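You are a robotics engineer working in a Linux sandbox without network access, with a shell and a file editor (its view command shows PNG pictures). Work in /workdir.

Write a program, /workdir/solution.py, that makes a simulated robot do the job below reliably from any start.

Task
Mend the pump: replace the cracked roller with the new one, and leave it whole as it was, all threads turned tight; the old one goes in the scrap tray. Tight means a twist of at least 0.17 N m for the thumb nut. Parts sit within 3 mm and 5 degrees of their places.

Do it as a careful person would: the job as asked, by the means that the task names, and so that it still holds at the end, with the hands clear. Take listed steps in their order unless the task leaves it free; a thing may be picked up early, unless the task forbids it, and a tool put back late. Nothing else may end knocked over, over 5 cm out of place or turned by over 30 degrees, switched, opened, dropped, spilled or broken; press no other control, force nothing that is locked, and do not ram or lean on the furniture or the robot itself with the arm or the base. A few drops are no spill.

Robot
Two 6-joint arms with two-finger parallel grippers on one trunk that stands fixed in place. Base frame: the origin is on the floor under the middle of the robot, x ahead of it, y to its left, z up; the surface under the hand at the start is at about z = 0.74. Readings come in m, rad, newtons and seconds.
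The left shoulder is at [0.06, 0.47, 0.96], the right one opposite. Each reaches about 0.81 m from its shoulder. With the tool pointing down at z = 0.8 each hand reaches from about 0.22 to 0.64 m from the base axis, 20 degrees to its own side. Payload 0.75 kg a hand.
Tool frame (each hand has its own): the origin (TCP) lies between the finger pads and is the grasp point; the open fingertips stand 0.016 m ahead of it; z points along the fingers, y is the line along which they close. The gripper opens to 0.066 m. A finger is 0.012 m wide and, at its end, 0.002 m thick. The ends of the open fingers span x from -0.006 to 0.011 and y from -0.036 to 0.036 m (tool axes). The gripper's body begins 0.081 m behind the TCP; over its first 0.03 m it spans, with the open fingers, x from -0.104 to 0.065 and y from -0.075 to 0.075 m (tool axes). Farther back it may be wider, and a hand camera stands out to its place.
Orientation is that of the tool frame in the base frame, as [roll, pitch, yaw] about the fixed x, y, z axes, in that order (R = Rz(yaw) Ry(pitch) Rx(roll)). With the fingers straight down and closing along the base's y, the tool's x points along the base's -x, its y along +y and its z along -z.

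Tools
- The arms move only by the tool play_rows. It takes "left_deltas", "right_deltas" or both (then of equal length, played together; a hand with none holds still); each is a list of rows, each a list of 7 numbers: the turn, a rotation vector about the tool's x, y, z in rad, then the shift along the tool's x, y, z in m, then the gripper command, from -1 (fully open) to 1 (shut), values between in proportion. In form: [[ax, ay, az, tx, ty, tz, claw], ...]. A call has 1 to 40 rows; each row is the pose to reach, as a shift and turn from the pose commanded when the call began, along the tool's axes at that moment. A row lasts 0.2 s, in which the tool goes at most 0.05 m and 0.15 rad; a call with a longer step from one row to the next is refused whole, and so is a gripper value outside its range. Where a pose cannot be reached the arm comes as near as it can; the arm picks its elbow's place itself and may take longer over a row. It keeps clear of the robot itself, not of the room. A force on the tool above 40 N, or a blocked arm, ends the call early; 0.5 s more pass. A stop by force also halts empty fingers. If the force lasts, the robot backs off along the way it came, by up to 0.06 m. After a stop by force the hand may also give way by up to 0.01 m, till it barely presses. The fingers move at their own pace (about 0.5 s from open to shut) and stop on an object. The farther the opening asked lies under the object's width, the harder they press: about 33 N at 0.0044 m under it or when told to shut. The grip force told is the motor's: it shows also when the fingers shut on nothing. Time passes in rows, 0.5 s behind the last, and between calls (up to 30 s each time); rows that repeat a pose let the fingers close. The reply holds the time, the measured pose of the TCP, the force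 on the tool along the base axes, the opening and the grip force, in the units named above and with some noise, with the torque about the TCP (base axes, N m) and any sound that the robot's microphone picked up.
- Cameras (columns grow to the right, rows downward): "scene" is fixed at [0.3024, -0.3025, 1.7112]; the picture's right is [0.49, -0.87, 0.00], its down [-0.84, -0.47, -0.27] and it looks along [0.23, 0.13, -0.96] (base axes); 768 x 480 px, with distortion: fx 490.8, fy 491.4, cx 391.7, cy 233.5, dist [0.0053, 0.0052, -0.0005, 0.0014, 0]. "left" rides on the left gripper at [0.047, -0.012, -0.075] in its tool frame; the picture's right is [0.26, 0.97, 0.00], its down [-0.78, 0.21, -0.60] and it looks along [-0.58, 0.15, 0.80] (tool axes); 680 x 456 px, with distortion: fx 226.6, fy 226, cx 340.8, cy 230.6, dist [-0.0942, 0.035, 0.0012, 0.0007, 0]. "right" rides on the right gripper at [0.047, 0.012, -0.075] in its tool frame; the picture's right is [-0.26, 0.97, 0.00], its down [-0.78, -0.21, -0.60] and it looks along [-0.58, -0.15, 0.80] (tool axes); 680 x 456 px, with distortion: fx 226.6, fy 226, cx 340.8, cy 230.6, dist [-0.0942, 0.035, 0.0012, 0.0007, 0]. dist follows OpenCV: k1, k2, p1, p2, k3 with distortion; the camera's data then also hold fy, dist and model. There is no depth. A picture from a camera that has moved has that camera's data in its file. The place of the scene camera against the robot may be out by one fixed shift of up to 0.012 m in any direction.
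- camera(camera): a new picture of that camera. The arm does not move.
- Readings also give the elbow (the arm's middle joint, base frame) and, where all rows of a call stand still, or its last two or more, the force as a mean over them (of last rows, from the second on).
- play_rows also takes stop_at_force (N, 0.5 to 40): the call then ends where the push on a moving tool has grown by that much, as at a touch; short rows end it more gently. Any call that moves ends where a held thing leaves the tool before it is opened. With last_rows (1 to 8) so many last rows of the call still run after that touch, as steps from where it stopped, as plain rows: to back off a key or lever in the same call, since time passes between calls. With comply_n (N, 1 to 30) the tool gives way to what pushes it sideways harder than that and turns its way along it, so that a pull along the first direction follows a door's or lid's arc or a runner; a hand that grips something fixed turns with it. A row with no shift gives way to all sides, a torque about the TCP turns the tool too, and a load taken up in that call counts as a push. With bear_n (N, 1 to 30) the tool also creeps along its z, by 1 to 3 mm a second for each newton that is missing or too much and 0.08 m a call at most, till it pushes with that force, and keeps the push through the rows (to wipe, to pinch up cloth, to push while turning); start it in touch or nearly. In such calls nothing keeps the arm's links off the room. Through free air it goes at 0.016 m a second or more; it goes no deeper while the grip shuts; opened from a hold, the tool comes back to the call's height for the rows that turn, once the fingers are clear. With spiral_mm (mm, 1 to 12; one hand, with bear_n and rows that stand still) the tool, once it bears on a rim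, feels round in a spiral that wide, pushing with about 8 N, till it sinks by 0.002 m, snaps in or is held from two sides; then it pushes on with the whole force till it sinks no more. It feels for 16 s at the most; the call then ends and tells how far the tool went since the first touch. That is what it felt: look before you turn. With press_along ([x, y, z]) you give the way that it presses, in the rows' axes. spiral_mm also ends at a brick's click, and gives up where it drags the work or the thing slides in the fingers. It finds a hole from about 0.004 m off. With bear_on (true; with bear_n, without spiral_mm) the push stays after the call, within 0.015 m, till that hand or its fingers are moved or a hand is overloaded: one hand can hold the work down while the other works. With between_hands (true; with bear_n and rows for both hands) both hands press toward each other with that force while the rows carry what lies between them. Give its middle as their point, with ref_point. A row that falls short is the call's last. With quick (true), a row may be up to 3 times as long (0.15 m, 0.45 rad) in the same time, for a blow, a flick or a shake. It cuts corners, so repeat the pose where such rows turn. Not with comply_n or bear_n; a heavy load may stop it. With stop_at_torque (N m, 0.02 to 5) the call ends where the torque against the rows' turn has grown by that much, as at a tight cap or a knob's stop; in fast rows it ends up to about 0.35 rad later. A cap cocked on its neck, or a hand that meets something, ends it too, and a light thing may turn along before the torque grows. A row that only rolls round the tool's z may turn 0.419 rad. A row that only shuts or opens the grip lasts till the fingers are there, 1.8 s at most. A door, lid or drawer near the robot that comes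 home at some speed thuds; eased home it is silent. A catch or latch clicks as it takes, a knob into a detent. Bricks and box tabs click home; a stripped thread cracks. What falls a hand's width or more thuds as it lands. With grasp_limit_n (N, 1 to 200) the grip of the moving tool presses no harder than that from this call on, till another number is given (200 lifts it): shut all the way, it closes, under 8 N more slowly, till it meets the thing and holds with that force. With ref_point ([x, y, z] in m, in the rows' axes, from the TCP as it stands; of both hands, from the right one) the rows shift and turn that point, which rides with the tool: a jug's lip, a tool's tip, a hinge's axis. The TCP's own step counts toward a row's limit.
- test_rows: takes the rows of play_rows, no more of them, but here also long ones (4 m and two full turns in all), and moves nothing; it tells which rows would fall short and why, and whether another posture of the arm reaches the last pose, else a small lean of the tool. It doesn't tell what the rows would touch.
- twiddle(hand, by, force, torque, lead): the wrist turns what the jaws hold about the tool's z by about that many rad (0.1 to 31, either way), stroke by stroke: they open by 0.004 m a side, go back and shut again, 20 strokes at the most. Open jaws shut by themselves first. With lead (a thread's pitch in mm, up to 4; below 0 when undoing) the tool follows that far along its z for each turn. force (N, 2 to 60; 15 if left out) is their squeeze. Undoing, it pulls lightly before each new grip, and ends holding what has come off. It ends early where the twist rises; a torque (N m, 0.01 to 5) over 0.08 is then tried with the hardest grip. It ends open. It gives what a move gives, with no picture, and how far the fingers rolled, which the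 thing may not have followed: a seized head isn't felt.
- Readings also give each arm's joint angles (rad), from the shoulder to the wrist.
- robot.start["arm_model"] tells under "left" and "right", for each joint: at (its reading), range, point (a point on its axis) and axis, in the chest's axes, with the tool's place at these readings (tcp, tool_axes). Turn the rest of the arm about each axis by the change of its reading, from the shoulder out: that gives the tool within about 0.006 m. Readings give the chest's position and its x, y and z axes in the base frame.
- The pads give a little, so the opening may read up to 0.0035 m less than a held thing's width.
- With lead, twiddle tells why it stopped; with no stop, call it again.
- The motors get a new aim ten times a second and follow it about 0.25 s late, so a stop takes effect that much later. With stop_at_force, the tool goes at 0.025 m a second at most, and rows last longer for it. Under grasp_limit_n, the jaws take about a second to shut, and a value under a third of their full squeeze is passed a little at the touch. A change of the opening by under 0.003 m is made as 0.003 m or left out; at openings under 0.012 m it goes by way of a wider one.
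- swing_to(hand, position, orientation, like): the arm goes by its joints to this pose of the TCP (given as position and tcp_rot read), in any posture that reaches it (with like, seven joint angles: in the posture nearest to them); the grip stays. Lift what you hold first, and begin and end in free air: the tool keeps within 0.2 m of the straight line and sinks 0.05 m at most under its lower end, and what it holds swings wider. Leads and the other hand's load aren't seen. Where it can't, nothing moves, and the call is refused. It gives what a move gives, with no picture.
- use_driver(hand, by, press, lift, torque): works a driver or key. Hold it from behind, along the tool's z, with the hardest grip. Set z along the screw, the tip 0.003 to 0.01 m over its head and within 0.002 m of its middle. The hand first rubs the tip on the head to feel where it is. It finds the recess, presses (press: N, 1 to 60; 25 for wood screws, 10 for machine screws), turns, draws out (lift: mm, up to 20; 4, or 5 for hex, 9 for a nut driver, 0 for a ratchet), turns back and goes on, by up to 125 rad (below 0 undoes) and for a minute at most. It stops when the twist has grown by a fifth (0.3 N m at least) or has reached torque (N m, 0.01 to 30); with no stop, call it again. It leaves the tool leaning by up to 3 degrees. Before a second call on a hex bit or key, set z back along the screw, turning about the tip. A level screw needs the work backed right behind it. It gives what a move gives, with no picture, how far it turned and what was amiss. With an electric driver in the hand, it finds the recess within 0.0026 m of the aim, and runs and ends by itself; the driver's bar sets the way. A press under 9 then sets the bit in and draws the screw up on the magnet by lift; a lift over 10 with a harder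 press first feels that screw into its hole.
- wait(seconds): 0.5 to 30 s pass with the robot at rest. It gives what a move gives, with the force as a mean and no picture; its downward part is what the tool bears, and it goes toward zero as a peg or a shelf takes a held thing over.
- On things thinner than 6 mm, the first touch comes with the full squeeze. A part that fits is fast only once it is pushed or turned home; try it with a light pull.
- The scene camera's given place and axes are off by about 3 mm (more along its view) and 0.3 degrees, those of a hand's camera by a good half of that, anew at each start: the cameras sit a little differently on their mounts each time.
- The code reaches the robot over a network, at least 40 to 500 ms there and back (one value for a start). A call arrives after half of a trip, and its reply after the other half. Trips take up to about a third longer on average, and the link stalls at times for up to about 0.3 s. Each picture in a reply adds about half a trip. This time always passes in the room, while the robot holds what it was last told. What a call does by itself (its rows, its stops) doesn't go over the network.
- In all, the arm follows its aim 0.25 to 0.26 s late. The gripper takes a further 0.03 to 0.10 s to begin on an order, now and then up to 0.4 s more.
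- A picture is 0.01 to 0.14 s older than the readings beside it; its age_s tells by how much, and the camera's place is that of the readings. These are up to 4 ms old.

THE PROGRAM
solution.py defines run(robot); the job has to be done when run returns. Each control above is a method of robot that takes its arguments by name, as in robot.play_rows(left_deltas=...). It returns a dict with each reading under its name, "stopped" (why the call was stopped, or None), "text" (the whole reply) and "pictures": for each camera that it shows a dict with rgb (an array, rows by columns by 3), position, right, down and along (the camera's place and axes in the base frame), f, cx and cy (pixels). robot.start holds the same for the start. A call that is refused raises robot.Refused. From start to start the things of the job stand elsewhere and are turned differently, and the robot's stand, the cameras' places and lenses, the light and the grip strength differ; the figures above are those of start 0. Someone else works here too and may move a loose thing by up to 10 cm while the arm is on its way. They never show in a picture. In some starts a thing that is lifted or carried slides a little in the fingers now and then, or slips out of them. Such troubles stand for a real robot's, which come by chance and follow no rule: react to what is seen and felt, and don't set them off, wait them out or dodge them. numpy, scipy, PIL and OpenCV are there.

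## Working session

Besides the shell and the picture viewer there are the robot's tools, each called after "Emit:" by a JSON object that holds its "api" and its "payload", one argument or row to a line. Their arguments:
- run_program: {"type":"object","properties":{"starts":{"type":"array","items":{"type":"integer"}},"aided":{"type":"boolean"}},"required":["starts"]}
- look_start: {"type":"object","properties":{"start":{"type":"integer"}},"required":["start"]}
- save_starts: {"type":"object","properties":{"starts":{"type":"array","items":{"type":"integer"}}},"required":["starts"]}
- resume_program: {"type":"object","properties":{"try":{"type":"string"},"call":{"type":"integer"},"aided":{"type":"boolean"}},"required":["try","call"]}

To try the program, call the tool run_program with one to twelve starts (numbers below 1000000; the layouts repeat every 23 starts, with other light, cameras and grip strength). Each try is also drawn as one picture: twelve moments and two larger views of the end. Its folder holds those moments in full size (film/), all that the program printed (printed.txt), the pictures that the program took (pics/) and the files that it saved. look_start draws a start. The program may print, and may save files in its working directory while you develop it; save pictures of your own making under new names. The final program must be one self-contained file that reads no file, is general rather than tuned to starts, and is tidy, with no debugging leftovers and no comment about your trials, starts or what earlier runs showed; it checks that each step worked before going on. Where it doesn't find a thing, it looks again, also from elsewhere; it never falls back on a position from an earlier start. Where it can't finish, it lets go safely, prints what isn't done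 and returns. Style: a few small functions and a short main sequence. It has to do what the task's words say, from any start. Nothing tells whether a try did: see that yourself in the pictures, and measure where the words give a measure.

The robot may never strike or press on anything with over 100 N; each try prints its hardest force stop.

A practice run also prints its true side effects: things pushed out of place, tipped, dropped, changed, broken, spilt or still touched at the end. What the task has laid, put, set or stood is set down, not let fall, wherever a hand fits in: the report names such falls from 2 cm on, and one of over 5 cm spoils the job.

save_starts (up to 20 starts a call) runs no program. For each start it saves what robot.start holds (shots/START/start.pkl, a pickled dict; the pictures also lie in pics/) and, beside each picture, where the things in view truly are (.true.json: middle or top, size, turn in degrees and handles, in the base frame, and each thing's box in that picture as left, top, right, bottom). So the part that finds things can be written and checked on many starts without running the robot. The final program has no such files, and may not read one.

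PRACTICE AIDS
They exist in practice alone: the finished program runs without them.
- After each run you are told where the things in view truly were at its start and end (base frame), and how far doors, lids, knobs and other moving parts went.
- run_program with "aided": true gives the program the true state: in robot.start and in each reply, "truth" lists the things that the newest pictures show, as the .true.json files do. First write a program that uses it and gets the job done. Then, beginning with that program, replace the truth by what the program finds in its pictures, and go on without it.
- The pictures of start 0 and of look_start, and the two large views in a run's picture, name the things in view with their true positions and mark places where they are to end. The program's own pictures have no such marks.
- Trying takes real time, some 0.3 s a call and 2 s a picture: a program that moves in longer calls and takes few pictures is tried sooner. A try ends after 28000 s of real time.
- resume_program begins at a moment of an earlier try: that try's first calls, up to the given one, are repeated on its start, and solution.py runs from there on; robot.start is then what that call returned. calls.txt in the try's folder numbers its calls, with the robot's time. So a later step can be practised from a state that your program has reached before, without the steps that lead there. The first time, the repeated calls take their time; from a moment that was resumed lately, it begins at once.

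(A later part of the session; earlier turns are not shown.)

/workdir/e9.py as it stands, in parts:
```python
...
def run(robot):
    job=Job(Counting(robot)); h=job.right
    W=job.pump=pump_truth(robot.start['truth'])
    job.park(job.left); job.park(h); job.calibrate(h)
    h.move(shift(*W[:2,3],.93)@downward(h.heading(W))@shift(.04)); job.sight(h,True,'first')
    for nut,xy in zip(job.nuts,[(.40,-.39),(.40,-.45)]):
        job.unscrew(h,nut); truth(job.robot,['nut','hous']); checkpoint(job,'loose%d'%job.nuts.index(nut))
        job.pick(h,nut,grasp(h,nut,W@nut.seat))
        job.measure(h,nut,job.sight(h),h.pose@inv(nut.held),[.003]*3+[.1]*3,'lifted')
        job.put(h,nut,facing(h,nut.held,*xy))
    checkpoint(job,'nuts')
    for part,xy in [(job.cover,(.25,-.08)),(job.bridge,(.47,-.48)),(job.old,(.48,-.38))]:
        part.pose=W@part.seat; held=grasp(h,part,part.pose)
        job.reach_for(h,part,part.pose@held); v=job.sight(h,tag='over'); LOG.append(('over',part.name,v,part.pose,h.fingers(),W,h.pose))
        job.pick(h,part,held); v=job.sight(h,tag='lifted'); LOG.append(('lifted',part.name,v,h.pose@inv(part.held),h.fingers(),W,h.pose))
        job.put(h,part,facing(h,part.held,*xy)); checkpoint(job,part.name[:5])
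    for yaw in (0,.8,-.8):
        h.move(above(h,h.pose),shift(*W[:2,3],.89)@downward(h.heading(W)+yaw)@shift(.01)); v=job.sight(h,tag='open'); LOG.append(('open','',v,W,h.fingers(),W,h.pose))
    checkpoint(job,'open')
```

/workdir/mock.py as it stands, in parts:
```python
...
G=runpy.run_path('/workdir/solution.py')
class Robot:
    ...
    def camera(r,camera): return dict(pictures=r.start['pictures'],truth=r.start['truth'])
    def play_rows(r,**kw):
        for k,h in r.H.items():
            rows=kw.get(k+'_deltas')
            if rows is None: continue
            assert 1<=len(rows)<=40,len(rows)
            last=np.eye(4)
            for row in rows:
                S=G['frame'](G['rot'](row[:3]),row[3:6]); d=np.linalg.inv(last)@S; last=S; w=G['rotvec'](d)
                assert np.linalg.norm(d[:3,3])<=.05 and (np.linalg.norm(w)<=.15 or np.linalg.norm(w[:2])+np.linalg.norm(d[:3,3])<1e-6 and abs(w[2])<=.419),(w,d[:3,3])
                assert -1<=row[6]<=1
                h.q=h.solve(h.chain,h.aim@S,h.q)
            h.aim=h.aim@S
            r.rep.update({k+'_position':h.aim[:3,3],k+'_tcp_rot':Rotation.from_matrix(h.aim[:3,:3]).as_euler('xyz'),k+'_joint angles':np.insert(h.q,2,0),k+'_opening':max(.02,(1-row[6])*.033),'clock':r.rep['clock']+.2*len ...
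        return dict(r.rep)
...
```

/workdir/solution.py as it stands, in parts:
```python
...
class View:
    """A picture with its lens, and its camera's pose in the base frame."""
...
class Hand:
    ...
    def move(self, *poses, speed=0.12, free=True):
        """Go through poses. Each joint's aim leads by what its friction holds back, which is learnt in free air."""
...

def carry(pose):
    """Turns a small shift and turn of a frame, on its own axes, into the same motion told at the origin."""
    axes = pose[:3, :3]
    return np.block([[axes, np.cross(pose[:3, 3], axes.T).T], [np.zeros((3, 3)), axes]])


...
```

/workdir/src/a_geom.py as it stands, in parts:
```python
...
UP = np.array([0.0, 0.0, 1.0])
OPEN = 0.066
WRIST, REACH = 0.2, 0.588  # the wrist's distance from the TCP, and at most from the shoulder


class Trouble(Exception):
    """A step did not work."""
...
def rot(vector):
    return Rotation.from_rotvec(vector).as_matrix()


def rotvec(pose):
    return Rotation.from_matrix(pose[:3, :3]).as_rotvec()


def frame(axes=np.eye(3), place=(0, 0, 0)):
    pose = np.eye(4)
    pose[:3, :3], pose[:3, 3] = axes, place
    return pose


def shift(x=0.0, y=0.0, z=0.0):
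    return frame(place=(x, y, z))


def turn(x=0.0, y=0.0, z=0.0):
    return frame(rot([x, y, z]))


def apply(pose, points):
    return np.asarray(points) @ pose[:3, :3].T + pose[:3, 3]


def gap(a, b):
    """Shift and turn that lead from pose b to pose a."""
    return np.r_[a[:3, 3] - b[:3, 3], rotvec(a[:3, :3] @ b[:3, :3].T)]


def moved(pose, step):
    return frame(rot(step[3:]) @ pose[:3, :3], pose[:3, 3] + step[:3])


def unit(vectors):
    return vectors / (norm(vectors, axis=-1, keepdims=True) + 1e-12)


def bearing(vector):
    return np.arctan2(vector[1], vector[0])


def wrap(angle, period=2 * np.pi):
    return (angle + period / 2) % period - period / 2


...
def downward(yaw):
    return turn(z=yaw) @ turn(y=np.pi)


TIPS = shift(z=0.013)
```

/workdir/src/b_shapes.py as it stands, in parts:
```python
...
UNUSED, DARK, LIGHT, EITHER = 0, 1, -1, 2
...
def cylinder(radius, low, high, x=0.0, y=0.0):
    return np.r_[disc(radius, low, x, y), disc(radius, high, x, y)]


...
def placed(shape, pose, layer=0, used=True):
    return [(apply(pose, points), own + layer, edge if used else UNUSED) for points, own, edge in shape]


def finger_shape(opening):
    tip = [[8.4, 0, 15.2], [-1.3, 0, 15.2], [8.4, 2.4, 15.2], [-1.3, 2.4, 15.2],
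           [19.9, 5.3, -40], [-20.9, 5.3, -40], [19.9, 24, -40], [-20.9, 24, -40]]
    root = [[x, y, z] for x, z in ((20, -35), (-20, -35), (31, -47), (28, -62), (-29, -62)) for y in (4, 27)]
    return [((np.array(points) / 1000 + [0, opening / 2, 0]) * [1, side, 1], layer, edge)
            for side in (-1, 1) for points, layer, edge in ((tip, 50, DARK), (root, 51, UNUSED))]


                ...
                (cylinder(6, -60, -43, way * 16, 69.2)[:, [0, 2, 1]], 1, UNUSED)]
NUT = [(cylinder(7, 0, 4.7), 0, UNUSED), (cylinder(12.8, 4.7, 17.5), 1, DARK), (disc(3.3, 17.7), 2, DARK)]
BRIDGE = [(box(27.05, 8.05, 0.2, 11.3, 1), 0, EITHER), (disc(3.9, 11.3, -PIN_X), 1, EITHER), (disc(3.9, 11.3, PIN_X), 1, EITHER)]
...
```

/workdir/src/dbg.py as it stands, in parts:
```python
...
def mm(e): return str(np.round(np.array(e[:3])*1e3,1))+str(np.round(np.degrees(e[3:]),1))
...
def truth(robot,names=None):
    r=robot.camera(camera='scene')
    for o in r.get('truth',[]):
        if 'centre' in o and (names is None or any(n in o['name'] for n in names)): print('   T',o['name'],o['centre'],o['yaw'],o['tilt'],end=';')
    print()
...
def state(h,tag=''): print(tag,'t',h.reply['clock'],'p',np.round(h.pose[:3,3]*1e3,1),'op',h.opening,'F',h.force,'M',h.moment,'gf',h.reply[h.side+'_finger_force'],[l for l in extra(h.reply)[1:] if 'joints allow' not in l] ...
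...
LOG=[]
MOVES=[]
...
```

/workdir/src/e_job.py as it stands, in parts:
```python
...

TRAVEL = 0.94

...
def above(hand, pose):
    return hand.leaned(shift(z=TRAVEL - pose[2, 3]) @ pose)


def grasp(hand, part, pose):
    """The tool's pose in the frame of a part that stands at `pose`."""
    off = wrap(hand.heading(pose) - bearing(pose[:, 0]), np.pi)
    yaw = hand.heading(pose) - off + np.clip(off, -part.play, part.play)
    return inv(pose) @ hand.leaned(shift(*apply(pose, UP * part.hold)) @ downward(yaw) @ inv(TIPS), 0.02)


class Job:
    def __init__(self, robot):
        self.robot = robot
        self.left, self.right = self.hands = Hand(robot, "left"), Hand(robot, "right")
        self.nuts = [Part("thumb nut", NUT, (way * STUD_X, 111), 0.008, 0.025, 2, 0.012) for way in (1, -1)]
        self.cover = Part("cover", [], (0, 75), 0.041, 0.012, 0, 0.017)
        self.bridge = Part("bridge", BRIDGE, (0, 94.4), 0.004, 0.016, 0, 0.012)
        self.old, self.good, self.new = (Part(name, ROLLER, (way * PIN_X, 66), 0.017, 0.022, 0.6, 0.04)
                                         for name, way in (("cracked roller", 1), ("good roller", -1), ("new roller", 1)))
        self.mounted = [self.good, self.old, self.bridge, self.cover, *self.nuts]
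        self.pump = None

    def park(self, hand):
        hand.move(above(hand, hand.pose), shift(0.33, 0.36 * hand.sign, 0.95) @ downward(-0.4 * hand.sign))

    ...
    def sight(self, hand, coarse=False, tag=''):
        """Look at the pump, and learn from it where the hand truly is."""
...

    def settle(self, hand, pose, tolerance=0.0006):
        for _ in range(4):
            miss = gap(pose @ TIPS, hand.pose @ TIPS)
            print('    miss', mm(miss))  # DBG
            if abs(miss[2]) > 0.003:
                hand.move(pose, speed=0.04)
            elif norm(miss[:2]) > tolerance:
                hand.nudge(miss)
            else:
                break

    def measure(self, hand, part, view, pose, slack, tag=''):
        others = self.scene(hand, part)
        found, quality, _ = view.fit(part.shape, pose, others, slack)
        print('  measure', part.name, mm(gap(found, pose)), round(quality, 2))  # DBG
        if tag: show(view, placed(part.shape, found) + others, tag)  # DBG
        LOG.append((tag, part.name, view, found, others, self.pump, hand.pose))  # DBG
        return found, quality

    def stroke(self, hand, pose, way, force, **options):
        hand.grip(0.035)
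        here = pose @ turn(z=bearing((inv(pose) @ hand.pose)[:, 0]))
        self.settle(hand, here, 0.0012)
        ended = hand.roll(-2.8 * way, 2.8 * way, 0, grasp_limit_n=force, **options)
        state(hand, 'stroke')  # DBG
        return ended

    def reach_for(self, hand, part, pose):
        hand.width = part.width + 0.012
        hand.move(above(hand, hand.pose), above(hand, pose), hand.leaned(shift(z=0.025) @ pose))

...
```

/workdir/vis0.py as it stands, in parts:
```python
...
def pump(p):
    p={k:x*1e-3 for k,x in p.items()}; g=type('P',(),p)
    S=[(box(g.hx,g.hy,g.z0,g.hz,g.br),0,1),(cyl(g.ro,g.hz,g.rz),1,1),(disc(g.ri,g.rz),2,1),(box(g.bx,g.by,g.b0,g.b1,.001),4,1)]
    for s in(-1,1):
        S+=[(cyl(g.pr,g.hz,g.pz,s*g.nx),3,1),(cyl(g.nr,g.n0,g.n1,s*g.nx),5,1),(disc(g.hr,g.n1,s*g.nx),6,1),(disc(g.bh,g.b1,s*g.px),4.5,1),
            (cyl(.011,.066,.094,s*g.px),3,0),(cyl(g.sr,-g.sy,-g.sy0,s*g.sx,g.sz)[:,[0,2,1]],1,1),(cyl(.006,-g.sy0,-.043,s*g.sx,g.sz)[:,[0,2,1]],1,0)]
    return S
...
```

Emit:
{"api": "run_program", "payload": {
  "starts": [0],
  "aided": true
}}

```text
start 0: the program ran to its end; ended at 115 s after 74 calls; force stops 0; side effects: none; picture: runs/014_start0/film.png
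truly, at the start (base frame, m): dosing pump housing middle [0.529, -0.137, 0.801], turned -117.0 degrees; pump roller middle [0.542, -0.125, 0.82], turned -117.0 degrees; new roller middle [0.587, 0.146, 0.762], turned 110.0 degrees; roller bridge middle [0.534, -0.14, 0.84], turned -117.0 degrees; pump cover middle [0.534, -0.14, 0.841], turned -117.0 degrees; thumb nut middle [0.562, -0.086, 0.86], turned -117.0 degrees; thumb nut middle [0.506, -0.195, 0.86], turned -117.0 degrees; cracked roller middle [0.526, -0.156, 0.82], turned -117.0 degrees; scrap tray top [0.516, -0.374, 0.744], turned -91.0 degrees; doser spares board middle [0.546, 0.141, 0.75], turned -78.0 degrees; scrap tray middle [0.516, -0.374, 0.752], turned -91.0 degrees
truly, at the end (base frame, m): dosing pump housing middle [0.529, -0.137, 0.801], turned -117.0 degrees; pump roller middle [0.542, -0.125, 0.82], turned -117.0 degrees; new roller middle [0.587, 0.146, 0.762], turned 110.0 degrees; roller bridge middle [0.534, -0.14, 0.84], turned -117.0 degrees; pump cover middle [0.534, -0.14, 0.841], turned -117.0 degrees; thumb nut middle [0.562, -0.086, 0.86], turned -117.0 degrees; thumb nut middle [0.506, -0.195, 0.86], turned -117.0 degrees; cracked roller middle [0.526, -0.156, 0.82], turned -117.0 degrees; scrap tray top [0.516, -0.374, 0.744], turned -91.0 degrees; doser spares board middle [0.546, 0.141, 0.75], turned -78.0 degrees
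2 -2.1 -9.8] [-2.  -3.8  1.3]
    4 [ 0.3 18.4  5.2 -0.1 -1.7  0.2] [-1.2 -2.1 -9.8] [-1.6 -3.4  2.5]
0.565 hold lag [ -1.6 -49.2  16.4   7.5  -9.4  -2.7] [ 1.5  1.9 -1.9][-0.  -0.2 -0.2]
    0 [-0.  -1.5  2.8  0.  -2.2  0. ] [-0. -0. -0.] [12.2 26.4  1.4]
    0 [-0.  -1.5  2.8  0.  -2.2  0. ] [-0. -0. -0.] [14.1 26.1  0.4]
    0 [-0.  -1.5  2.8  0.  -2.2  0. ] [-0. -0. -0.] [14.  26.6  2.2]
    0 [-0.  -1.5  2.8  0.  -2.2  0. ] [-0. -0. -0.] [13.  26.9  0.7]
0.565 elbow lag [ -0.6 -41.6   3.9   8.3  -0.4   0.2] [1.9 2.1 6. ][ 0.8 -0.6  0.3]
    -1 [-0.3 -1.8  0.7 -0.1  0.1 -0.1] [ 0.1 -0.1  0.8] [13.1 26.7  1.4]
    -2 [-0.3 -1.8  0.7 -0.1  0.1 -0.1] [ 0.1 -0.1  0.8] [ 6.7 13.  -2.4]
    -3 [-0.2 -1.6  0.6 -0.1  4.3 -0.1] [-0.3 -0.9  0.7] [-0.2 -0.4 -6.7]
    -4 [-0.2 -1.8 -0.6 -0.1  6.7 -0.1] [-0.4 -1.1  1.2] [-0.2  0.4 -7.6]
    -5 [-0.2 -2.6 -4.9 -0.1 11.4 -0.1] [-0.4 -1.1  2.9] [ 0.  -0.3 -8.4]
    -4 [-0.1 -2.9 -5.2 -0.  11.5 -0.1] [-0.4 -1.   3.2] [ 3.4  7.1 -7.1]
    -3 [-0.1 -2.9 -5.2 -0.  11.5 -0.1] [-0.4 -1.   3.2] [ 3.5  4.8 -4. ]
    -2 [-0.1 -3.9 -2.7 -0.   5.5 -0.1] [-0.1 -0.3  3. ] [13.3 26.6  2.1]
    -1 [-0.1 -3.7 -2.6 -0.   5.4 -0.1] [-0.1 -0.3  2.9] [ 3.5  8.8 -3.7]
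    0 [-0.2 -3.5 -3.  -0.   1.8 -0.1] [0.3 0.3 2.9] [10.8 22.3  1.7]
    1 [ 0.1 -3.3 -0.4  0.  -0.3  0. ] [0.1 0.3 2. ] [-1.2 -3.6 -4.6]
0.565 cart lag [  1.1 -42.4  43.9   8.3 -31.3   5.8] [2.6 3.  8.3][ 0.4 -0.4  0. ]
    1 [-0.  -0.6  9.2  0.  -8.1  0. ] [-0.1 -0.2 -2.4] [ 8.9 18.3  3.7]
    2 [ -0.1  -0.4  18.7  -0.  -15.7  -0. ] [-0.3 -0.6 -5.4] [ 9.8 18.3  2.7]
    3 [  0.1  -0.8  26.5   0.  -22.9   0.1] [-0.4 -0.7 -7.5] [ 9.4 19.2  3.4]
    4 [  0.2  -0.7  34.    0.1 -26.8   0.2] [-0.9 -1.4 -9.8] [11.3 20.5  1.9]
    5 [  0.2  -0.9  39.8   0.1 -32.6   0.1] [ -0.9  -1.4 -11.4] [11.1 21.7  1.6]
    6 [  0.   -1.3  46.1   0.  -38.3   0.1] [ -0.9  -1.6 -13.1] [ 9.8 20.4  2.4]
0.565 relax lag [ -0.9 -43.6  13.3   8.3 -13.1  -5.9] [ 1.1  1.9 10. ][ 0.8 -0.6 -0.2]
    1 [-0.2 -0.3  4.4 -0.1 -7.4 -0.1] [ 0.4  0.5 -1.1] [12.4 24.8  2. ]
    2 [ -0.2   0.3  10.   -0.  -10.2  -5.1] [ 0.1 -0.1 -3.2] [-1.6 -2.7 -5.2]
    3 [-0.1  0.2  9.9  0.  -8.8 -5. ] [-0.1 -0.3 -3.1] [-2.  -3.8 -3.8]
    4 [-0.3  0.4  4.8 -2.1 -7.7 -5.6] [ 0.8  0.2 -1.7] [ -6.7 -14.4  -5.2]
    4 [-0.3  0.4  4.8 -2.1 -7.7 -5.6] [ 0.8  0.2 -1.7] [ -4.8 -10.   -2.8]
    4 [-0.3  0.4  4.8 -2.1 -7.7 -5.6] [ 0.8  0.2 -1.7] [-4.6 -9.4 -3.6]
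    4 [-0.3  0.4  4.8 -2.1 -7.7 -5.6] [ 0.8  0.2 -1.7] [ -5.2 -10.5  -3.9]
```

```bash
cd /workdir && head -45 runs/014_start0/printed.txt
```

```text
0.45 hold lag [-3.7  6.7  5.7  8.5 -4.2 -7.2] [1.5 2.9 5.1][ 0.6 -0.6  0. ]
    0 [-0.  -0.2  0.3 -0.  -0.3  0. ] [-0. -0. -0.] [1.2 1.6 4.8]
    0 [-0.  -0.2  0.3 -0.  -0.3  0. ] [-0. -0. -0.] [0.7 2.3 6.2]
    0 [ 0.   0.1 -0.  -0.   0.   0. ] [ 0.  0. -0.] [0.4 2.6 5.7]
    0 [ 0.   0.1 -0.  -0.   0.   0. ] [ 0.  0. -0.] [1.1 2.7 5.3]
0.45 elbow lag [-5.2  5.9  1.  11.1 -0.7 -7.8] [1.6 1.7 1.5][ 0.3 -0.6  0.1]
    -1 [-0.2  0.3  0.2 -0.1 -0.2 -0.1] [ 0.1 -0.1 -0.2] [-2.2 -4.4  2.3]
    -2 [-1.2  1.2  0.  -0.3  3.6 -1.1] [ 0.2 -1.  -0.5] [ -7.  -12.6  -0.8]
    -3 [-3.3  1.8 -6.6  0.3  8.1 -4.2] [ 1.4 -0.4  1. ] [ -6.5 -12.4  -1.7]
    -4 [ -3.2   3.9 -13.2   0.3  15.1  -4.2] [1.6 0.1 1.9] [ -6.2 -10.6  -2. ]
    -5 [ -3.2   2.7 -13.7   0.3  19.4  -4.2] [ 1.3 -0.5  2.6] [ -7.2 -10.7  -2.7]
    -4 [ -3.1   3.3 -17.9   0.3  21.   -4.2] [1.7 0.4 3.5] [-3.  -5.8  0.8]
    -3 [ -3.    3.5 -18.2   0.4  18.9  -4.1] [1.9 0.9 3.5] [1.2 2.2 4.4]
    -2 [ -3.3   3.7 -12.7   0.3  11.8  -4.2] [1.9 0.6 1.9] [1.8 2.6 4.5]
    -1 [-3.4  3.3 -9.3  0.2  8.4 -4.3] [1.8 0.2 1.1] [1.4 4.1 4.2]
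    0 [-3.1  3.7 -4.5  0.4  4.4 -4.1] [ 1.3 -0.3 -0.4] [2.3 4.1 3.6]
    1 [-3.2  3.   3.1  0.3 -2.2 -4.2] [ 0.9 -1.3 -2.2] [0.8 3.4 4.3]
0.45 cart lag [ 4.5  3.9  4.7  9.5 -3.6  1.6] [2.9 1.5 1.5][ 0.2 -0.4 -0. ]
    1 [ 1.   4.7 -0.5 -0.  -2.8  0.5] [-0.2  0.6 -2. ] [ 1.1 -0.5  4.5]
    2 [ 2.2  6.9  0.2 -0.1 -6.4  2.1] [-0.5  1.2 -3.1] [1.5 1.1 3.7]
    3 [  3.1   7.2   5.    0.2 -11.2   2.5] [-1.2  0.9 -4.7] [2.1 2.8 4.6]
    4 [  2.8   8.6   6.6   0.1 -15.7   2.4] [-0.9  1.1 -5.7] [1.7 1.6 5.4]
    5 [  3.4   9.1  12.7   0.1 -23.    3.2] [-1.4  0.7 -7.6] [1.4 2.  5.5]
    6 [  3.2  11.   12.8   0.1 -23.8   3.1] [-1.3  0.7 -8.5] [1.  1.4 5.5]
0.45 relax lag [-0.1  1.4 10.3  9.5 -3.5 -5.6] [2.8 3.5 2.7][ 0.5 -0.6 -0. ]
    1 [ 0.7  6.8  1.9  0.1 -1.8  0.4] [-0.6 -0.4 -3.6] [-0.7 -2.2  3.5]
    2 [ 0.3  9.4  3.4  0.4 -1.8  0.1] [-0.7 -1.  -5.2] [-1.7 -3.6  2.1]
    3 [ 0.1  9.8  5.6  0.3 -1.5 -0. ] [-1.  -1.8 -6. ] [0.8 2.5 5. ]
    4 [ 0.3 18.4  5.2 -0.1 -1.7  0.2] [-1.2 -2.1 -9.8] [-1.4 -5.6  1.6]
    4 [ 0.3 18.4  5.2 -0.1 -1.7  0.2] [-1.2 -2.1 -9.8] [-0.4 -3.8  2.8]
    4 [ 0.3 18.4  5.2 -0.1 -1.7  0.2] [-1.2 -2.1 -9.8] [-2.  -3.8  1.3]
    4 [ 0.3 18.4  5.2 -0.1 -1.7  0.2] [-1.2 -2.1 -9.8] [-1.6 -3.4  2.5]
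0.565 hold lag [ -1.6 -49.2  16.4   7.5  -9.4  -2.7] [ 1.5  1.9 -1.9][-0.  -0.2 -0.2]
    0 [-0.  -1.5  2.8  0.  -2.2  0. ] [-0. -0. -0.] [12.2 26.4  1.4]
    0 [-0.  -1.5  2.8  0.  -2.2  0. ] [-0. -0. -0.] [14.1 26.1  0.4]
    0 [-0.  -1.5  2.8  0.  -2.2  0. ] [-0. -0. -0.] [14.  26.6  2.2]
    0 [-0.  -1.5  2.8  0.  -2.2  0. ] [-0. -0. -0.] [13.  26.9  0.7]
0.565 elbow lag [ -0.6 -41.6   3.9   8.3  -0.4   0.2] [1.9 2.1 6. ][ 0.8 -0.6  0.3]
    -1 [-0.3 -1.8  0.7 -0.1  0.1 -0.1] [ 0.1 -0.1  0.8] [13.1 26.7  1.4]
    -2 [-0.3 -1.8  0.7 -0.1  0.1 -0.1] [ 0.1 -0.1  0.8] [ 6.7 13.  -2.4]
    -3 [-0.2 -1.6  0.6 -0.1  4.3 -0.1] [-0.3 -0.9  0.7] [-0.2 -0.4 -6.7]
    -4 [-0.2 -1.8 -0.6 -0.1  6.7 -0.1] [-0.4 -1.1  1.2] [-0.2  0.4 -7.6]
    -5 [-0.2 -2.6 -4.9 -0.1 11.4 -0.1] [-0.4 -1.1  2.9] [ 0.  -0.3 -8.4]
    -4 [-0.1 -2.9 -5.2 -0.  11.5 -0.1] [-0.4 -1.   3.2] [ 3.4  7.1 -7.1]
    -3 [-0.1 -2.9 -5.2 -0.  11.5 -0.1] [-0.4 -1.   3.2] [ 3.5  4.8 -4. ]
```

```bash
cd /workdir && cat > src/d_hand.py <<'E'
# ---------------------------------------------------------------- the arms

class Hand:
    """One arm. Its pose is that of the fingertips, with the errors of the readings learnt from views of the pump."""

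    JOINTS = [0, 1, 3, 4, 5, 6]
    TIPS = shift(z=0.013)  # from the TCP
    WRIST, REACH = 0.213, 0.59  # the wrist's distance from the fingertips, and at most from the shoulder

    def __init__(self, robot, side):
        self.robot, self.side, self.sign = robot, side, 1 if side == "left" else -1
        model, chest = robot.start["arm_model"][side], np.array(robot.start["chest position"])
        self.zero, self.limits, points, axes = (np.array(model[key])[self.JOINTS] for key in ("at", "range", "point", "axis"))
        self.points, self.axes = points + chest, unit(axes)
        self.tool = frame(Rotation.from_matrix(np.transpose(model["tool_axes"])).as_matrix(), model["tcp"] + chest) @ self.TIPS
        self.errors = np.zeros(18)  # of the base, the joints and the tool
        self.doubt = np.diag(np.square([.012, .012, .002, .003, .003, .015] + [.01, .005, .007, .03, .03, .03]
                                       + [.001] * 3 + [.004] * 3))
        self.lag = np.array([[-.002, -.045, -.010, -.0015, -.0025, -.003], [.003, -.006, -.004, .0025, .004, .004]])
        self.read(robot.start)
        self.aim, self.width = self.chain(self.q)[0], OPEN
        self.mount = inv(self.aim) @ View(robot.start["pictures"][side]).pose

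    def chain(self, q):
        """Pose and Jacobian at these joint angles, as the robot reckons them."""
        pose, axes, points = np.eye(4), [], []
        for axis, point, spin in zip(self.axes, self.points, rot(self.axes * (q - self.zero)[:, None])):
            axes.append(pose[:3, :3] @ axis)
            points.append(apply(pose, point))
            pose = pose @ frame(spin, point - spin @ point)
        pose = pose @ self.tool
        return pose, np.c_[np.cross(axes, pose[:3, 3] - np.array(points)), axes].T

    def true_chain(self, q):
        pose, jacobian = self.chain(q + self.errors[6:12])
        return moved(np.eye(4), self.errors[:6]) @ pose @ moved(np.eye(4), self.errors[12:]), jacobian

    def solve(self, chain, pose, q, joints=1, axes=1):
        for _ in range(40):
            reached, jacobian = chain(q)
            jacobian = (jacobian.T * axes).T * joints
            step = np.linalg.solve(jacobian.T @ jacobian + 1e-6 * np.eye(6), jacobian.T @ gap(pose, reached))
            q = np.clip(q + step / max(1, abs(step).max() / 0.3), self.limits[:, 0] + 0.02, self.limits[:, 1] - 0.02)
            if abs(step).max() < 1e-5:
                break
        return q

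    def angles(self, pose):
        heading = self.heading(pose)
        roll = wrap(heading - bearing(pose[:, 1]) + np.pi / 2)
        return self.solve(self.true_chain, pose, np.array([-self.sign * heading, 0.4, 1.4, 0, 1.2, -self.sign * roll]))

    def offset(self, q, way, yaw=0.0):
        """Joint angles a little way from q. Waist and elbow stay put, as they are too coarse for fine work."""
        pose = moved(self.true_chain(q)[0], np.r_[way, 0, 0, yaw])
        return self.solve(self.true_chain, pose, q, [0, 1, 0, 1, 1, 1], [1, 1, 1, 0, 0, 1])

    @property
    def pose(self):
        return self.true_chain(self.q)[0]

    def heading(self, pose):
        return bearing(pose[:3, 3] - self.points[1])

    def leaned(self, pose):
        """The pose, leaned as far as the arm needs to reach it."""
        for _ in range(100):
            back = apply(moved(np.eye(4), self.errors[:6]), self.points[1]) - apply(pose, -UP * self.WRIST)
            if norm(back) < self.REACH:
                break
            pose = moved(pose, np.r_[0, 0, 0, 0.01 * unit(np.cross(back, pose[:3, 2]))])
        return pose

    def learn(self, pose, spread):
        """Kalman step on the reading errors, from a pose that the camera measured."""
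        reckoned, jacobian = self.true_chain(self.q)
        effect = np.c_[carry(frame(place=-reckoned[:3, 3])), jacobian, carry(frame(reckoned[:3, :3]))]
        self.doubt += np.diag(np.square([2e-4] * 3 + [0] * 3 + [5e-4] * 3 + [2e-3] * 3 + [0] * 6))
        gain = self.doubt @ effect.T @ inv(effect @ self.doubt @ effect.T + spread)
        self.errors += gain @ gap(pose, reckoned)
        self.doubt -= gain @ effect @ self.doubt

    def read(self, reply):
        get = lambda name: np.array(reply[f"{self.side}_{name}"])
        told = frame(Rotation.from_euler("xyz", get("tcp_rot")).as_matrix(), get("position")) @ self.TIPS
        q = get("joint angles")[self.JOINTS]
        pose, jacobian = self.chain(q)
        weighted = jacobian.T * [100, 100, 100, 1, 1, 1]
        self.q = q + np.linalg.solve(weighted @ jacobian + np.eye(6), weighted @ gap(told, pose))
        self.opening, self.twist = float(get("opening")), -get("moment") @ told[:3, 2]
        self.reply, self.force, self.moment = reply, get("ft_force"), get("moment")  # DBG

    def look(self):
        view = View(self.robot.camera(camera=self.side)["pictures"][self.side])
        view.pose = self.pose @ self.mount
        return view

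    def fingers(self):
        return placed(finger_shape(self.opening), self.pose, used=False)

    def swing(self, pose):
        """Go to a pose that is told in full, so that the aim is known from here on."""
        tcp = pose @ inv(self.TIPS)
        angles = Rotation.from_matrix(tcp[:3, :3]).as_euler("xyz")
        self.read(self.robot.swing_to(hand=self.side, position=tcp[:3, 3].tolist(), orientation=angles.tolist()))
        self.aim = pose

    def play(self, rows, **options):
        """Play rows of turn, shift and opening. Gives the reason if they were cut short."""
        rows = np.array(rows, float)
        self.aim = self.aim @ inv(self.TIPS) @ frame(rot(rows[-1, :3]), rows[-1, 3:6]) @ self.TIPS
        self.width, rows[:, 6] = rows[-1, 6], 1 - 2 * rows[:, 6] / OPEN
        reply = self.robot.play_rows(**{f"{self.side}_deltas": rows.tolist()}, **options)
        self.read(reply)
        if reply["stopped"] or "out of reach" in reply["text"]:
            self.aim = self.chain(self.q)[0]
            return reply["stopped"] or "out of reach"

    def go(self, *stations, speed=0.12, free=True):
        """Go through joint angles. Each joint's aim leads by what its friction holds back, which is learnt in free air."""
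        q, aims = self.q, []
        lead = self.solve(self.chain, self.aim, q) - q
        for station in stations:
            way = station - q
            pace = np.array([self.chain(q + share * way)[1] @ way for share in (0, 0.5, 1)])
            count = int(max(norm(pace[:, :3], axis=1).max() / (0.2 * speed), norm(pace[:, 3:], axis=1).max() / 0.09)) + 1
            for _ in range(count):
                q = q + way / count
                lead += (np.where(way > 0, self.lag[1], self.lag[0]) - lead) * np.minimum(abs(way) / count / 0.002, 1)
                aims.append(self.chain(q + lead)[0])
        for first in range(0, len(aims), 40):
            steps = [self.TIPS @ inv(self.aim) @ aim @ inv(self.TIPS) for aim in aims[first:first + 40]]
            if stopped := self.play([[*rotvec(step), *step[:3, 3], self.width] for step in steps]):
                raise Trouble(stopped)
        MOVES.append((self.side, q, way, lead, self.q, free, speed))  # DBG
        if free and abs(way[1]) > 0.002:
            self.lag[int(way[1] > 0), 1] += np.clip(0.6 * (q - self.q)[1], -0.008, 0.008)

    def slide(self, way, yaw=0.0, free=True):
        self.go(self.offset(self.q, way, yaw), speed=0.04, free=free)

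    def settle(self, pose, tolerance=0.0007):
        """Come down to a pose close by."""
        for _ in range(6):
            miss = gap(pose, self.pose)
            print('    miss', mm(miss))  # DBG
            level = abs(miss[2]) < 0.0015
            if level and norm(miss[:2]) < tolerance and abs(miss[5]) < 12 * tolerance:
                break
            self.slide([*miss[:2], 0 if level else miss[2] + (0.005 if miss[2] > 0 else 0.0005)], miss[5])

    def grip(self, width, force=200):
        self.play([[0] * 6 + [width]] * 2, grasp_limit_n=force)

    def roll(self, *legs, **options):
        """Roll the wrist alone; a leg is the fingers' opening and the angle to roll to."""
        start = last = -self.sign * self.solve(self.chain, self.aim, self.q)[5]
        rows = []
        for width, end in legs:
            rows += [[0, 0, angle - start, 0, 0, 0, width] for angle in np.linspace(last, end, int(abs(end - last) / 0.41) + 2)]
            last = end
        return self.play(rows, **options)


E
python - <<'E'
s=open('/workdir/src/a_geom.py').read()
s=s.replace("WRIST, REACH = 0.2, 0.588  # the wrist's distance from the TCP, and at most from the shoulder\n","")
s=s.replace("TIPS = shift(z=0.013)\n",'''def carry(pose):
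    """Turns a small shift and turn of a frame, on its own axes, into the same motion told at the origin."""
    axes = pose[:3, :3]
    return np.block([[axes, np.cross(pose[:3, 3], axes.T).T], [np.zeros((3, 3)), axes]])
''')
open('/workdir/src/a_geom.py','w').write(s)
s=open('/workdir/src/b_shapes.py').read()
s=s.replace("[0, opening / 2, 0])","[0, opening / 2, -0.013])")
s=s.replace("(cylinder(12.8, 4.7, 17.5), 1, DARK)","(np.r_[cylinder(12.8, 5.3, 16.6), cylinder(11.6, 4.7, 17.6)], 1, DARK)")
open('/workdir/src/b_shapes.py','w').write(s)
s=open('/workdir/src/e_job.py').read()
s=s.replace("TRAVEL = 0.94","TRAVEL = 0.93")
s=s.replace("    return hand.leaned(shift(z=TRAVEL - pose[2, 3]) @ pose)","    return hand.angles(hand.leaned(shift(z=TRAVEL - pose[2, 3]) @ pose))")
s=s.replace("@ downward(yaw) @ inv(TIPS), 0.02)","@ downward(yaw)) @ shift(z=0.003)")
s=s.replace("111), 0.008,","111), 0.011,").replace("0.041, 0.012","0.044, 0.012").replace("94.4), 0.004","94.4), 0.007").replace("66), 0.017","66), 0.020")
s=s.replace("hand.move(above(hand, hand.pose), shift(0.33, 0.36 * hand.sign, 0.95) @ downward(-0.4 * hand.sign))","hand.swing(shift(0.33, 0.36 * hand.sign, 0.96) @ downward(-0.4 * hand.sign))")
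i=s.index("    def settle("); j=s.index("    def measure(")
s=s[:i]+s[j:]
i=s.index("    def stroke(")
s=s[:i]+'''    def stroke(self, hand, pose, rise, way, force, **options):
        """Give a nut that stands `rise` above its seat most of a turn; `pose` is the grasp at the seat."""
        depth = np.clip(pose[2, 3] + rise - hand.pose[2, 3], 0, rise)
        pose = shift(z=rise) @ pose @ shift(z=depth) @ turn(z=bearing((inv(pose) @ hand.pose)[:, 0]))
        if norm(gap(pose, hand.pose)[:3]) > 0.002:
            hand.grip(0.036)
            hand.settle(pose, 0.001)
        stopped = hand.roll((0.036, -2.8 * way), (0, 2.8 * way), grasp_limit_n=force, **options)
        state(hand, 'stroke')  # DBG
        if hand.opening < 0.018:
            raise Trouble("the fingers lost the nut")
        return stopped

    def hover(self, hand, pose, height=0.025):
        q = hand.angles(pose)
        hand.go(above(hand, hand.pose), above(hand, pose), hand.offset(q, UP * (height + 0.02)), hand.offset(q, UP * height))

    def unscrew(self, hand, nut):
        seat = self.pump @ nut.seat
        pose = seat @ grasp(hand, nut, seat)
        hand.width = 0.037
        self.hover(hand, pose)
        self.sight(hand)
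        hand.settle(pose)
        for k in range(8):
            self.stroke(hand, pose, min(k * 0.0009, 0.006), -1, 20 if k == 0 else 9)
        hand.roll((0.037, 0))
        nut.pose = shift(z=0.006) @ seat

    def pick(self, hand, part, held):
        pose = part.pose @ held
        hand.settle(pose, 0.001)
        hand.grip(0)
        state(hand, 'gripped')  # DBG
        part.held = inv(part.pose) @ hand.pose
        if part in self.mounted:
            self.mounted.remove(part)
        hand.slide(UP * (part.rise + 0.008), free=False)
        state(hand, 'lifted'); print(mm(gap(hand.pose, pose)))  # DBG

    def put(self, hand, part, pose):
        tool = pose @ part.held
        self.hover(hand, tool, 0.015)
        if part.shape: self.measure(hand, part, hand.look(), hand.pose @ inv(part.held), [.003] * 3 + [.1] * 3, 'inhand')
        else: LOG.append(('inhand', part.name, hand.look(), hand.pose @ inv(part.held), hand.fingers(), self.pump, hand.pose))
        print(mm(gap(hand.pose @ inv(part.held), np.eye(4)))); truth(self.robot, [part.name])  # DBG
        hand.slide(UP * (tool[2, 3] - hand.pose[2, 3] - 0.003), free=False)
        state(hand, 'down'); print(mm(gap(hand.pose, tool)))  # DBG
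        part.pose, part.held = hand.pose @ inv(part.held), None
        hand.grip(part.width + 0.014)
        hand.slide(UP * 0.03)
        if part.shape: part.pose = self.measure(hand, part, hand.look(), part.pose, [.003] * 3 + [.1] * 3, 'put')[0]
        else: LOG.append(('put', part.name, hand.look(), part.pose, hand.fingers(), self.pump, hand.pose))
        print(mm(gap(part.pose, np.eye(4)))); truth(self.robot, [part.name, 'hous'])  # DBG
'''
open('/workdir/src/e_job.py','w').write(s)
s=open('/workdir/e9.py').read()
s=s.replace("h.move(shift(*W[:2,3],.93)@downward(h.heading(W))@shift(.04))","h.go(above(h,W@downward(h.heading(W)-bearing(W[:,0]))@shift(.04)))")
s=s.replace("job.reach_for(h,part,part.pose@held)","h.width=part.width+.012; job.hover(h,part.pose@held)")
s=s.replace("h.move(above(h,h.pose),shift(*W[:2,3],.89)@downward(h.heading(W)+yaw)@shift(.01))","job.hover(h,shift(*W[:2,3],.855)@downward(h.heading(W)+yaw)@shift(.01))")
open('/workdir/e9.py','w').write(s)
s=open('/workdir/mock.py').read()
s=s.replace("h.aim@S,h.q)","h.aim@np.linalg.inv(h.TIPS)@S@h.TIPS,h.q)").replace("h.aim=h.aim@S\n","h.aim=h.aim@np.linalg.inv(h.TIPS)@S@h.TIPS\n").replace("k+'_position':h.aim[:3,3]","k+'_position':(h.aim@np.linalg.inv(h.TIPS))[:3,3]")
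s=s.replace("    def play_rows","""    def swing_to(r,hand,position,orientation):
        h=r.H[hand]; h.aim=G['frame'](Rotation.from_euler('xyz',orientation).as_matrix(),position)@h.TIPS
        return r.play_rows(**{hand+'_deltas':[[0]*6+[-1]]})
    def play_rows""")
open('/workdir/mock.py','w').write(s)
E
cat src/[a-e]_*.py src/dbg.py e9.py > solution.py; python mock.py 4 | tail -5
```

```text
== CHECKPOINT crack call 99 t None
  sight [ 1.  -0.3 -0. ][-0.2  0.2  0.5] 0.03
  sight [-0.9  2.8 -3.1][-0.7  0.9 -1.3] 0.07
  sight [0.3 0.  0.3][ 0.2  0.2 -0.3] 0.04
== CHECKPOINT open call 105 t None
```

Emit:
{"api": "run_program", "payload": {
  "starts": [4],
  "aided": true
}}

```text
start 4: the program crashed; ended at 150 s after 73 calls; force stops 0; side effects: none; picture: runs/015_start4/film.png
truly, at the start (base frame, m): dosing pump housing middle [0.455, -0.143, 0.801], turned -126.0 degrees; pump roller middle [0.47, -0.132, 0.82], turned -126.0 degrees; new roller middle [0.636, 0.119, 0.751], turned -94.0 degrees; roller bridge middle [0.46, -0.146, 0.84], turned -126.0 degrees; pump cover middle [0.46, -0.146, 0.841], turned -126.0 degrees; thumb nut middle [0.496, -0.097, 0.86], turned -126.0 degrees; thumb nut middle [0.425, -0.196, 0.86], turned -126.0 degrees; cracked roller middle [0.45, -0.16, 0.82], turned -126.0 degrees; scrap tray top [0.629, -0.381, 0.744], turned -110.0 degrees; doser spares board middle [0.568, 0.155, 0.75], turned -93.0 degrees
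truly, at the end (base frame, m): dosing pump housing middle [0.448, -0.139, 0.801], turned -120.0 degrees; pump roller middle [0.463, -0.128, 0.82], turned -120.0 degrees; new roller middle [0.636, 0.119, 0.751], turned -94.0 degrees; roller bridge middle [0.455, -0.142, 0.84], turned -120.0 degrees; pump cover middle [0.454, -0.143, 0.841], turned -120.0 degrees; thumb nut middle [0.484, -0.09, 0.861], turned 83.0 degrees; thumb nut middle [0.402, -0.391, 0.749], turned -120.0 degrees; cracked roller middle [0.445, -0.157, 0.82], turned -120.0 degrees; doser spares board middle [0.568, 0.155, 0.75], turned -93.0 degrees; doser leaflet middle [0.817, -0.023, 0.873], turned -79.0 degrees; scrap tray middle [0.629, -0.381, 0.752], turned -110.0 degrees
0.1 -1.4]
    miss [-0.5 -0.4 -7.9][-1.   1.5 -0.1]
    miss [-0.6 -0.6 -1.2][-0.8  1.2  0.2]
gripped t 114.2 p [ 424.5 -195.   864.5] op 0.0238 F [0.8 1.4 4.1] M [-0.03  0.13 -0.01] gf 32.8 []
lifted t 115.5 p [ 424.3 -195.2  883.8] op 0.0238 F [ 3.6  3.1 -6.2] M [ 0.2  -0.16 -0.05] gf 32.6 []
[ 0.2  0.3 18.8][ 1.6 -2.1 -0.2]
  sight [-0.2 -0.4  0.4][ 0.3 -0.2  0.1] 0.99
  measure thumb nut [-0.3  0.   0.9][-0.3  1.1 -0.1] 0.86
  measure thumb nut [-0.2  0.   0.6][-0.4  1.4 -0.1] 1.0
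[ 402.1 -389.7  756.9][   0.4    0.1 -149.7]
   T thumb nut [0.496, -0.097, 0.86] -126.0 0;   T thumb nut [0.403, -0.39, 0.765] -120.0 0;
down t 122.7 p [ 401.7 -389.7  747.2] op 0.0238 F [ 0.4  0.3 13.4] M [-0.05  0.47  0.  ] gf 33.0 []
[ 1.2 -0.  -0.4][ 0.2 -0.1 -0.1]
  measure thumb nut [ 0.1 -0.1 -0.3][-0.2  1.8  0.3] 1.0
[ 401.3 -390.1  739.3][  -2.2    0.5 -149.4]
   T dosing pump housing [0.455, -0.143, 0.801] -126.0 0;   T thumb nut [0.496, -0.097, 0.86] -126.0 0;   T thumb nut [0.402, -0.391, 0.749] -120.0 0;
  sight [-0.2 -0.5 -1. ][-0.1  0.1  0.1] 0.98
    miss [  1.2  -0.1 -18.4][-0.6  0.5 -0.3]
    miss [1.8 0.9 2.1][ 0.3 -0.4 -0. ]
    miss [0.9 0.5 2.2][ 0.2 -0.2 -0. ]
    miss [1.8 1.7 0.2][ 0.5 -0.4 -0. ]
    miss [-0.3  0.2 -2.9][-0.   0.3 -0. ]
    miss [-0.4 -0.8 -0.7][-0.2  0.3 -0. ]
    miss [0.5 1.1 3.5][ 0.6 -0.3  0. ]
    miss [ 2.2  1.6 -3.6][ 0.3 -0.3  0. ]
    miss [ 1.   0.6 -0.6][ 0.1 -0.1 -0. ]
    miss [0.8 0.5 2.4][ 0.2 -0.2  0. ]
    miss [ 0.4  0.9 -1.6][ 0.3 -0.  -0. ]
    miss [0.2 0.3 0.7][ 0.1  0.1 -0. ]
stroke t 150.4 p [ 501.6 -101.9  853.7] op 0.0 F [-5.5 -3.5 -1. ] M [ 0.08 -0.24  0.  ] gf 0.0 ['stopped in row 23 (right hand): the held thing left the tool; the commanded pose is now the measured one']
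Traceback (most recent call last):
  File "solution.py", line 601, in run
    job.unscrew(h,nut); truth(job.robot,['nut','hous']); checkpoint(job,'loose%d'%job.nuts.index(nut))
    ~~~~~~~~~~~^^^^^^^
  File "solution.py", line 514, in unscrew
    self.stroke(hand, pose, min(k * 0.0009, 0.006), -1, 20 if k == 0 else 9)
    ~~~~~~~~~~~^^^^^^^^^^^^^^^^^^^^^^^^^^^^^^^^^^^^^^^^^^^^^^^^^^^^^^^^^^^^^
  File "solution.py", line 499, in stroke
    raise Trouble("the fingers lost the nut")
<run_path>.Trouble: the fingers lost the nut
```

```bash
cd /workdir && cut -c1-140 runs/015_start4/printed.txt | head -125
```

```text
  sight [ 0.6  3.3 -0. ][-0.2 -1.1  1.6] 0.95
  sight [-1.2 -0.9 -1.7][ 0.3 -0.4 -0. ] 0.98
    miss [  0.2  -0.  -26.2][-1.2  1.6  0.3]
    miss [1.9 1.4 1.9][ 0.3 -0.4 -0.3]
    miss [ 0.4  0.9 -4.1][-0.1  0.3  0.1]
    miss [ 0.2 -0.8 -1.4][-0.4  0.3  0.1]
    miss [1.3 0.2 1.5][-0. -0.  0.]
    miss [0.2 0.3 1.5][-0.   0.2 -0. ]
    miss [ 1.   0.8 -5.8][-0.2  0.4 -0. ]
    miss [ 0.1  0.6 -0.6][-0.1  0.4 -0.1]
stroke t 25.8 p [ 424.  -194.7  857.7] op 0.0242 F [-3.6 -1.6  6.9] M [ 0.3  -0.19 -0.09] gf 19.2 []
stroke t 35.0 p [ 423.8 -194.8  856.6] op 0.0246 F [2.9 2.2 7.4] M [ 0.09 -0.04 -0.08] gf 8.7 []
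    miss [ 0.4 -0.7  2.4][-0.   0.1 -0.2]
    miss [ 0.4  0.3 -5.7][-0.1  0.5  0.1]
    miss [ 0.3  0.5 -0.7][ 0.2  0.4 -0.3]
stroke t 46.6 p [ 423.3 -194.8  857.5] op 0.0242 F [-4.2 -0.9  4.8] M [ 0.22 -0.15 -0.08] gf 5.7 []
stroke t 55.7 p [ 423.  -195.1  856.6] op 0.0242 F [-0.5  1.1  6.7] M [ 0.27 -0.18 -0.08] gf 8.4 []
    miss [ 1.4 -0.3  2.3][ 0.2 -0.  -0.8]
    miss [-0.2  0.7 -5.9][-0.   0.7 -0. ]
    miss [ 0.6  0.9 -0.4][-0.2  0.4  0.3]
    miss [-0.8 -0.2  2.5][-0.4  0.6 -0.1]
    miss [-0.8 -0.8 -6.9][-0.9  1.1 -0. ]
    miss [1.  0.3 0.5][-0.3  0.3 -0. ]
stroke t 71.0 p [ 424.6 -194.5  856.6] op 0.0242 F [-4.8 -3.2  1.8] M [-0.02  0.25 -0.04] gf 7.8 []
    miss [-0.4 -1.1  2.4][-0.3  0.5 -0.4]
    miss [ 0.8  0.8 -2.3][-0.1  0.4 -0.2]
    miss [-1.2 -0.7 -0.2][-0.5  0.9  0.2]
    miss [ 0.  -0.   1.7][-0.1  0.5  0.1]
    miss [ 0.5  0.1 -5.9][-0.5  0.8  0.1]
    miss [-1.2 -0.2 -2.3][-0.4  1.   0.1]
stroke t 87.1 p [ 423.7 -194.9  855.7] op 0.0242 F [2.6 0.7 5.5] M [ 0.16 -0.1  -0.06] gf 8.2 []
    miss [ 0.5 -0.7  3.3][-0.1  0.1 -0.1]
    miss [ 1.2  1.5 -2.4][0.3 0.2 0.3]
    miss [ 0.7 -0.1  0.2][0.  0.2 0.1]
stroke t 98.7 p [ 424.3 -194.8  857.9] op 0.0242 F [-0.2  0.8  4.3] M [-0.03  0.04 -0.02] gf 7.8 []
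stroke t 107.8 p [ 423.2 -194.7  855.6] op 0.0242 F [4.1 4.9 6. ] M [-0.17  0.16 -0.02] gf 7.6 []
   T dosing pump housing [0.455, -0.143, 0.801] -126.0 0;   T thumb nut [0.496, -0.097, 0.86] -126.0 0;   T thumb nut [0.425, -0.196, 0.866]
== CHECKPOINT loose0 call 45 t None
    miss [1.2 1.4 9.4][ 0.2  0.1 -1.4]
    miss [-0.5 -0.4 -7.9][-1.   1.5 -0.1]
    miss [-0.6 -0.6 -1.2][-0.8  1.2  0.2]
gripped t 114.2 p [ 424.5 -195.   864.5] op 0.0238 F [0.8 1.4 4.1] M [-0.03  0.13 -0.01] gf 32.8 []
lifted t 115.5 p [ 424.3 -195.2  883.8] op 0.0238 F [ 3.6  3.1 -6.2] M [ 0.2  -0.16 -0.05] gf 32.6 []
[ 0.2  0.3 18.8][ 1.6 -2.1 -0.2]
  sight [-0.2 -0.4  0.4][ 0.3 -0.2  0.1] 0.99
  measure thumb nut [-0.3  0.   0.9][-0.3  1.1 -0.1] 0.86
  measure thumb nut [-0.2  0.   0.6][-0.4  1.4 -0.1] 1.0
[ 402.1 -389.7  756.9][   0.4    0.1 -149.7]
   T thumb nut [0.496, -0.097, 0.86] -126.0 0;   T thumb nut [0.403, -0.39, 0.765] -120.0 0;
down t 122.7 p [ 401.7 -389.7  747.2] op 0.0238 F [ 0.4  0.3 13.4] M [-0.05  0.47  0.  ] gf 33.0 []
[ 1.2 -0.  -0.4][ 0.2 -0.1 -0.1]
  measure thumb nut [ 0.1 -0.1 -0.3][-0.2  1.8  0.3] 1.0
[ 401.3 -390.1  739.3][  -2.2    0.5 -149.4]
   T dosing pump housing [0.455, -0.143, 0.801] -126.0 0;   T thumb nut [0.496, -0.097, 0.86] -126.0 0;   T thumb nut [0.402, -0.391, 0.749]
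  sight [-0.2 -0.5 -1. ][-0.1  0.1  0.1] 0.98
    miss [  1.2  -0.1 -18.4][-0.6  0.5 -0.3]
    miss [1.8 0.9 2.1][ 0.3 -0.4 -0. ]
    miss [0.9 0.5 2.2][ 0.2 -0.2 -0. ]
    miss [1.8 1.7 0.2][ 0.5 -0.4 -0. ]
    miss [-0.3  0.2 -2.9][-0.   0.3 -0. ]
    miss [-0.4 -0.8 -0.7][-0.2  0.3 -0. ]
    miss [0.5 1.1 3.5][ 0.6 -0.3  0. ]
    miss [ 2.2  1.6 -3.6][ 0.3 -0.3  0. ]
    miss [ 1.   0.6 -0.6][ 0.1 -0.1 -0. ]
    miss [0.8 0.5 2.4][ 0.2 -0.2  0. ]
    miss [ 0.4  0.9 -1.6][ 0.3 -0.  -0. ]
    miss [0.2 0.3 0.7][ 0.1  0.1 -0. ]
stroke t 150.4 p [ 501.6 -101.9  853.7] op 0.0 F [-5.5 -3.5 -1. ] M [ 0.08 -0.24  0.  ] gf 0.0 ['stopped in row 23 (right hand): the held th
Traceback (most recent call last):
  File "solution.py", line 601, in run
    job.unscrew(h,nut); truth(job.robot,['nut','hous']); checkpoint(job,'loose%d'%job.nuts.index(nut))
    ~~~~~~~~~~~^^^^^^^
  File "solution.py", line 514, in unscrew
    self.stroke(hand, pose, min(k * 0.0009, 0.006), -1, 20 if k == 0 else 9)
    ~~~~~~~~~~~^^^^^^^^^^^^^^^^^^^^^^^^^^^^^^^^^^^^^^^^^^^^^^^^^^^^^^^^^^^^^
  File "solution.py", line 499, in stroke
    raise Trouble("the fingers lost the nut")
<run_path>.Trouble: the fingers lost the nut
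```

```bash
cd /workdir && tail -3 runs/015_start4/calls.txt && cat > e11.py <<'E'
def run(robot):
    q6=robot.start['right_joint angles'][6]
    def go(rows,**kw):
        r=robot.play_rows(right_deltas=rows,**kw)
        print(r['clock'],r['right_position'],r['right_tcp_rot'],r['right_opening'],r['right_ft_force'],r['right_moment'],r['stopped'])
        c=robot.camera(camera='right')
        print('     ',[(o['centre'],o['yaw']) for o in c['truth'] if 'nut' in o['name'] or 'hous' in o['name']])
    go([[0,0,a,0,0,0,1-2*.036/OPEN] for a in np.linspace(0,2.8-q6,8)])
    go([[0,0,0,0,0,0,1]]*2,grasp_limit_n=20)
    for k in range(7): go([[0,0,-.4,0,0,0,1],[0,0,-.8,0,0,0,1]])
E
cat src/[a-e]_*.py src/dbg.py e11.py > solution.py
```

```text
71 143.7 s play_rows
72 144.6 s play_rows
73 150.4 s play_rows
```

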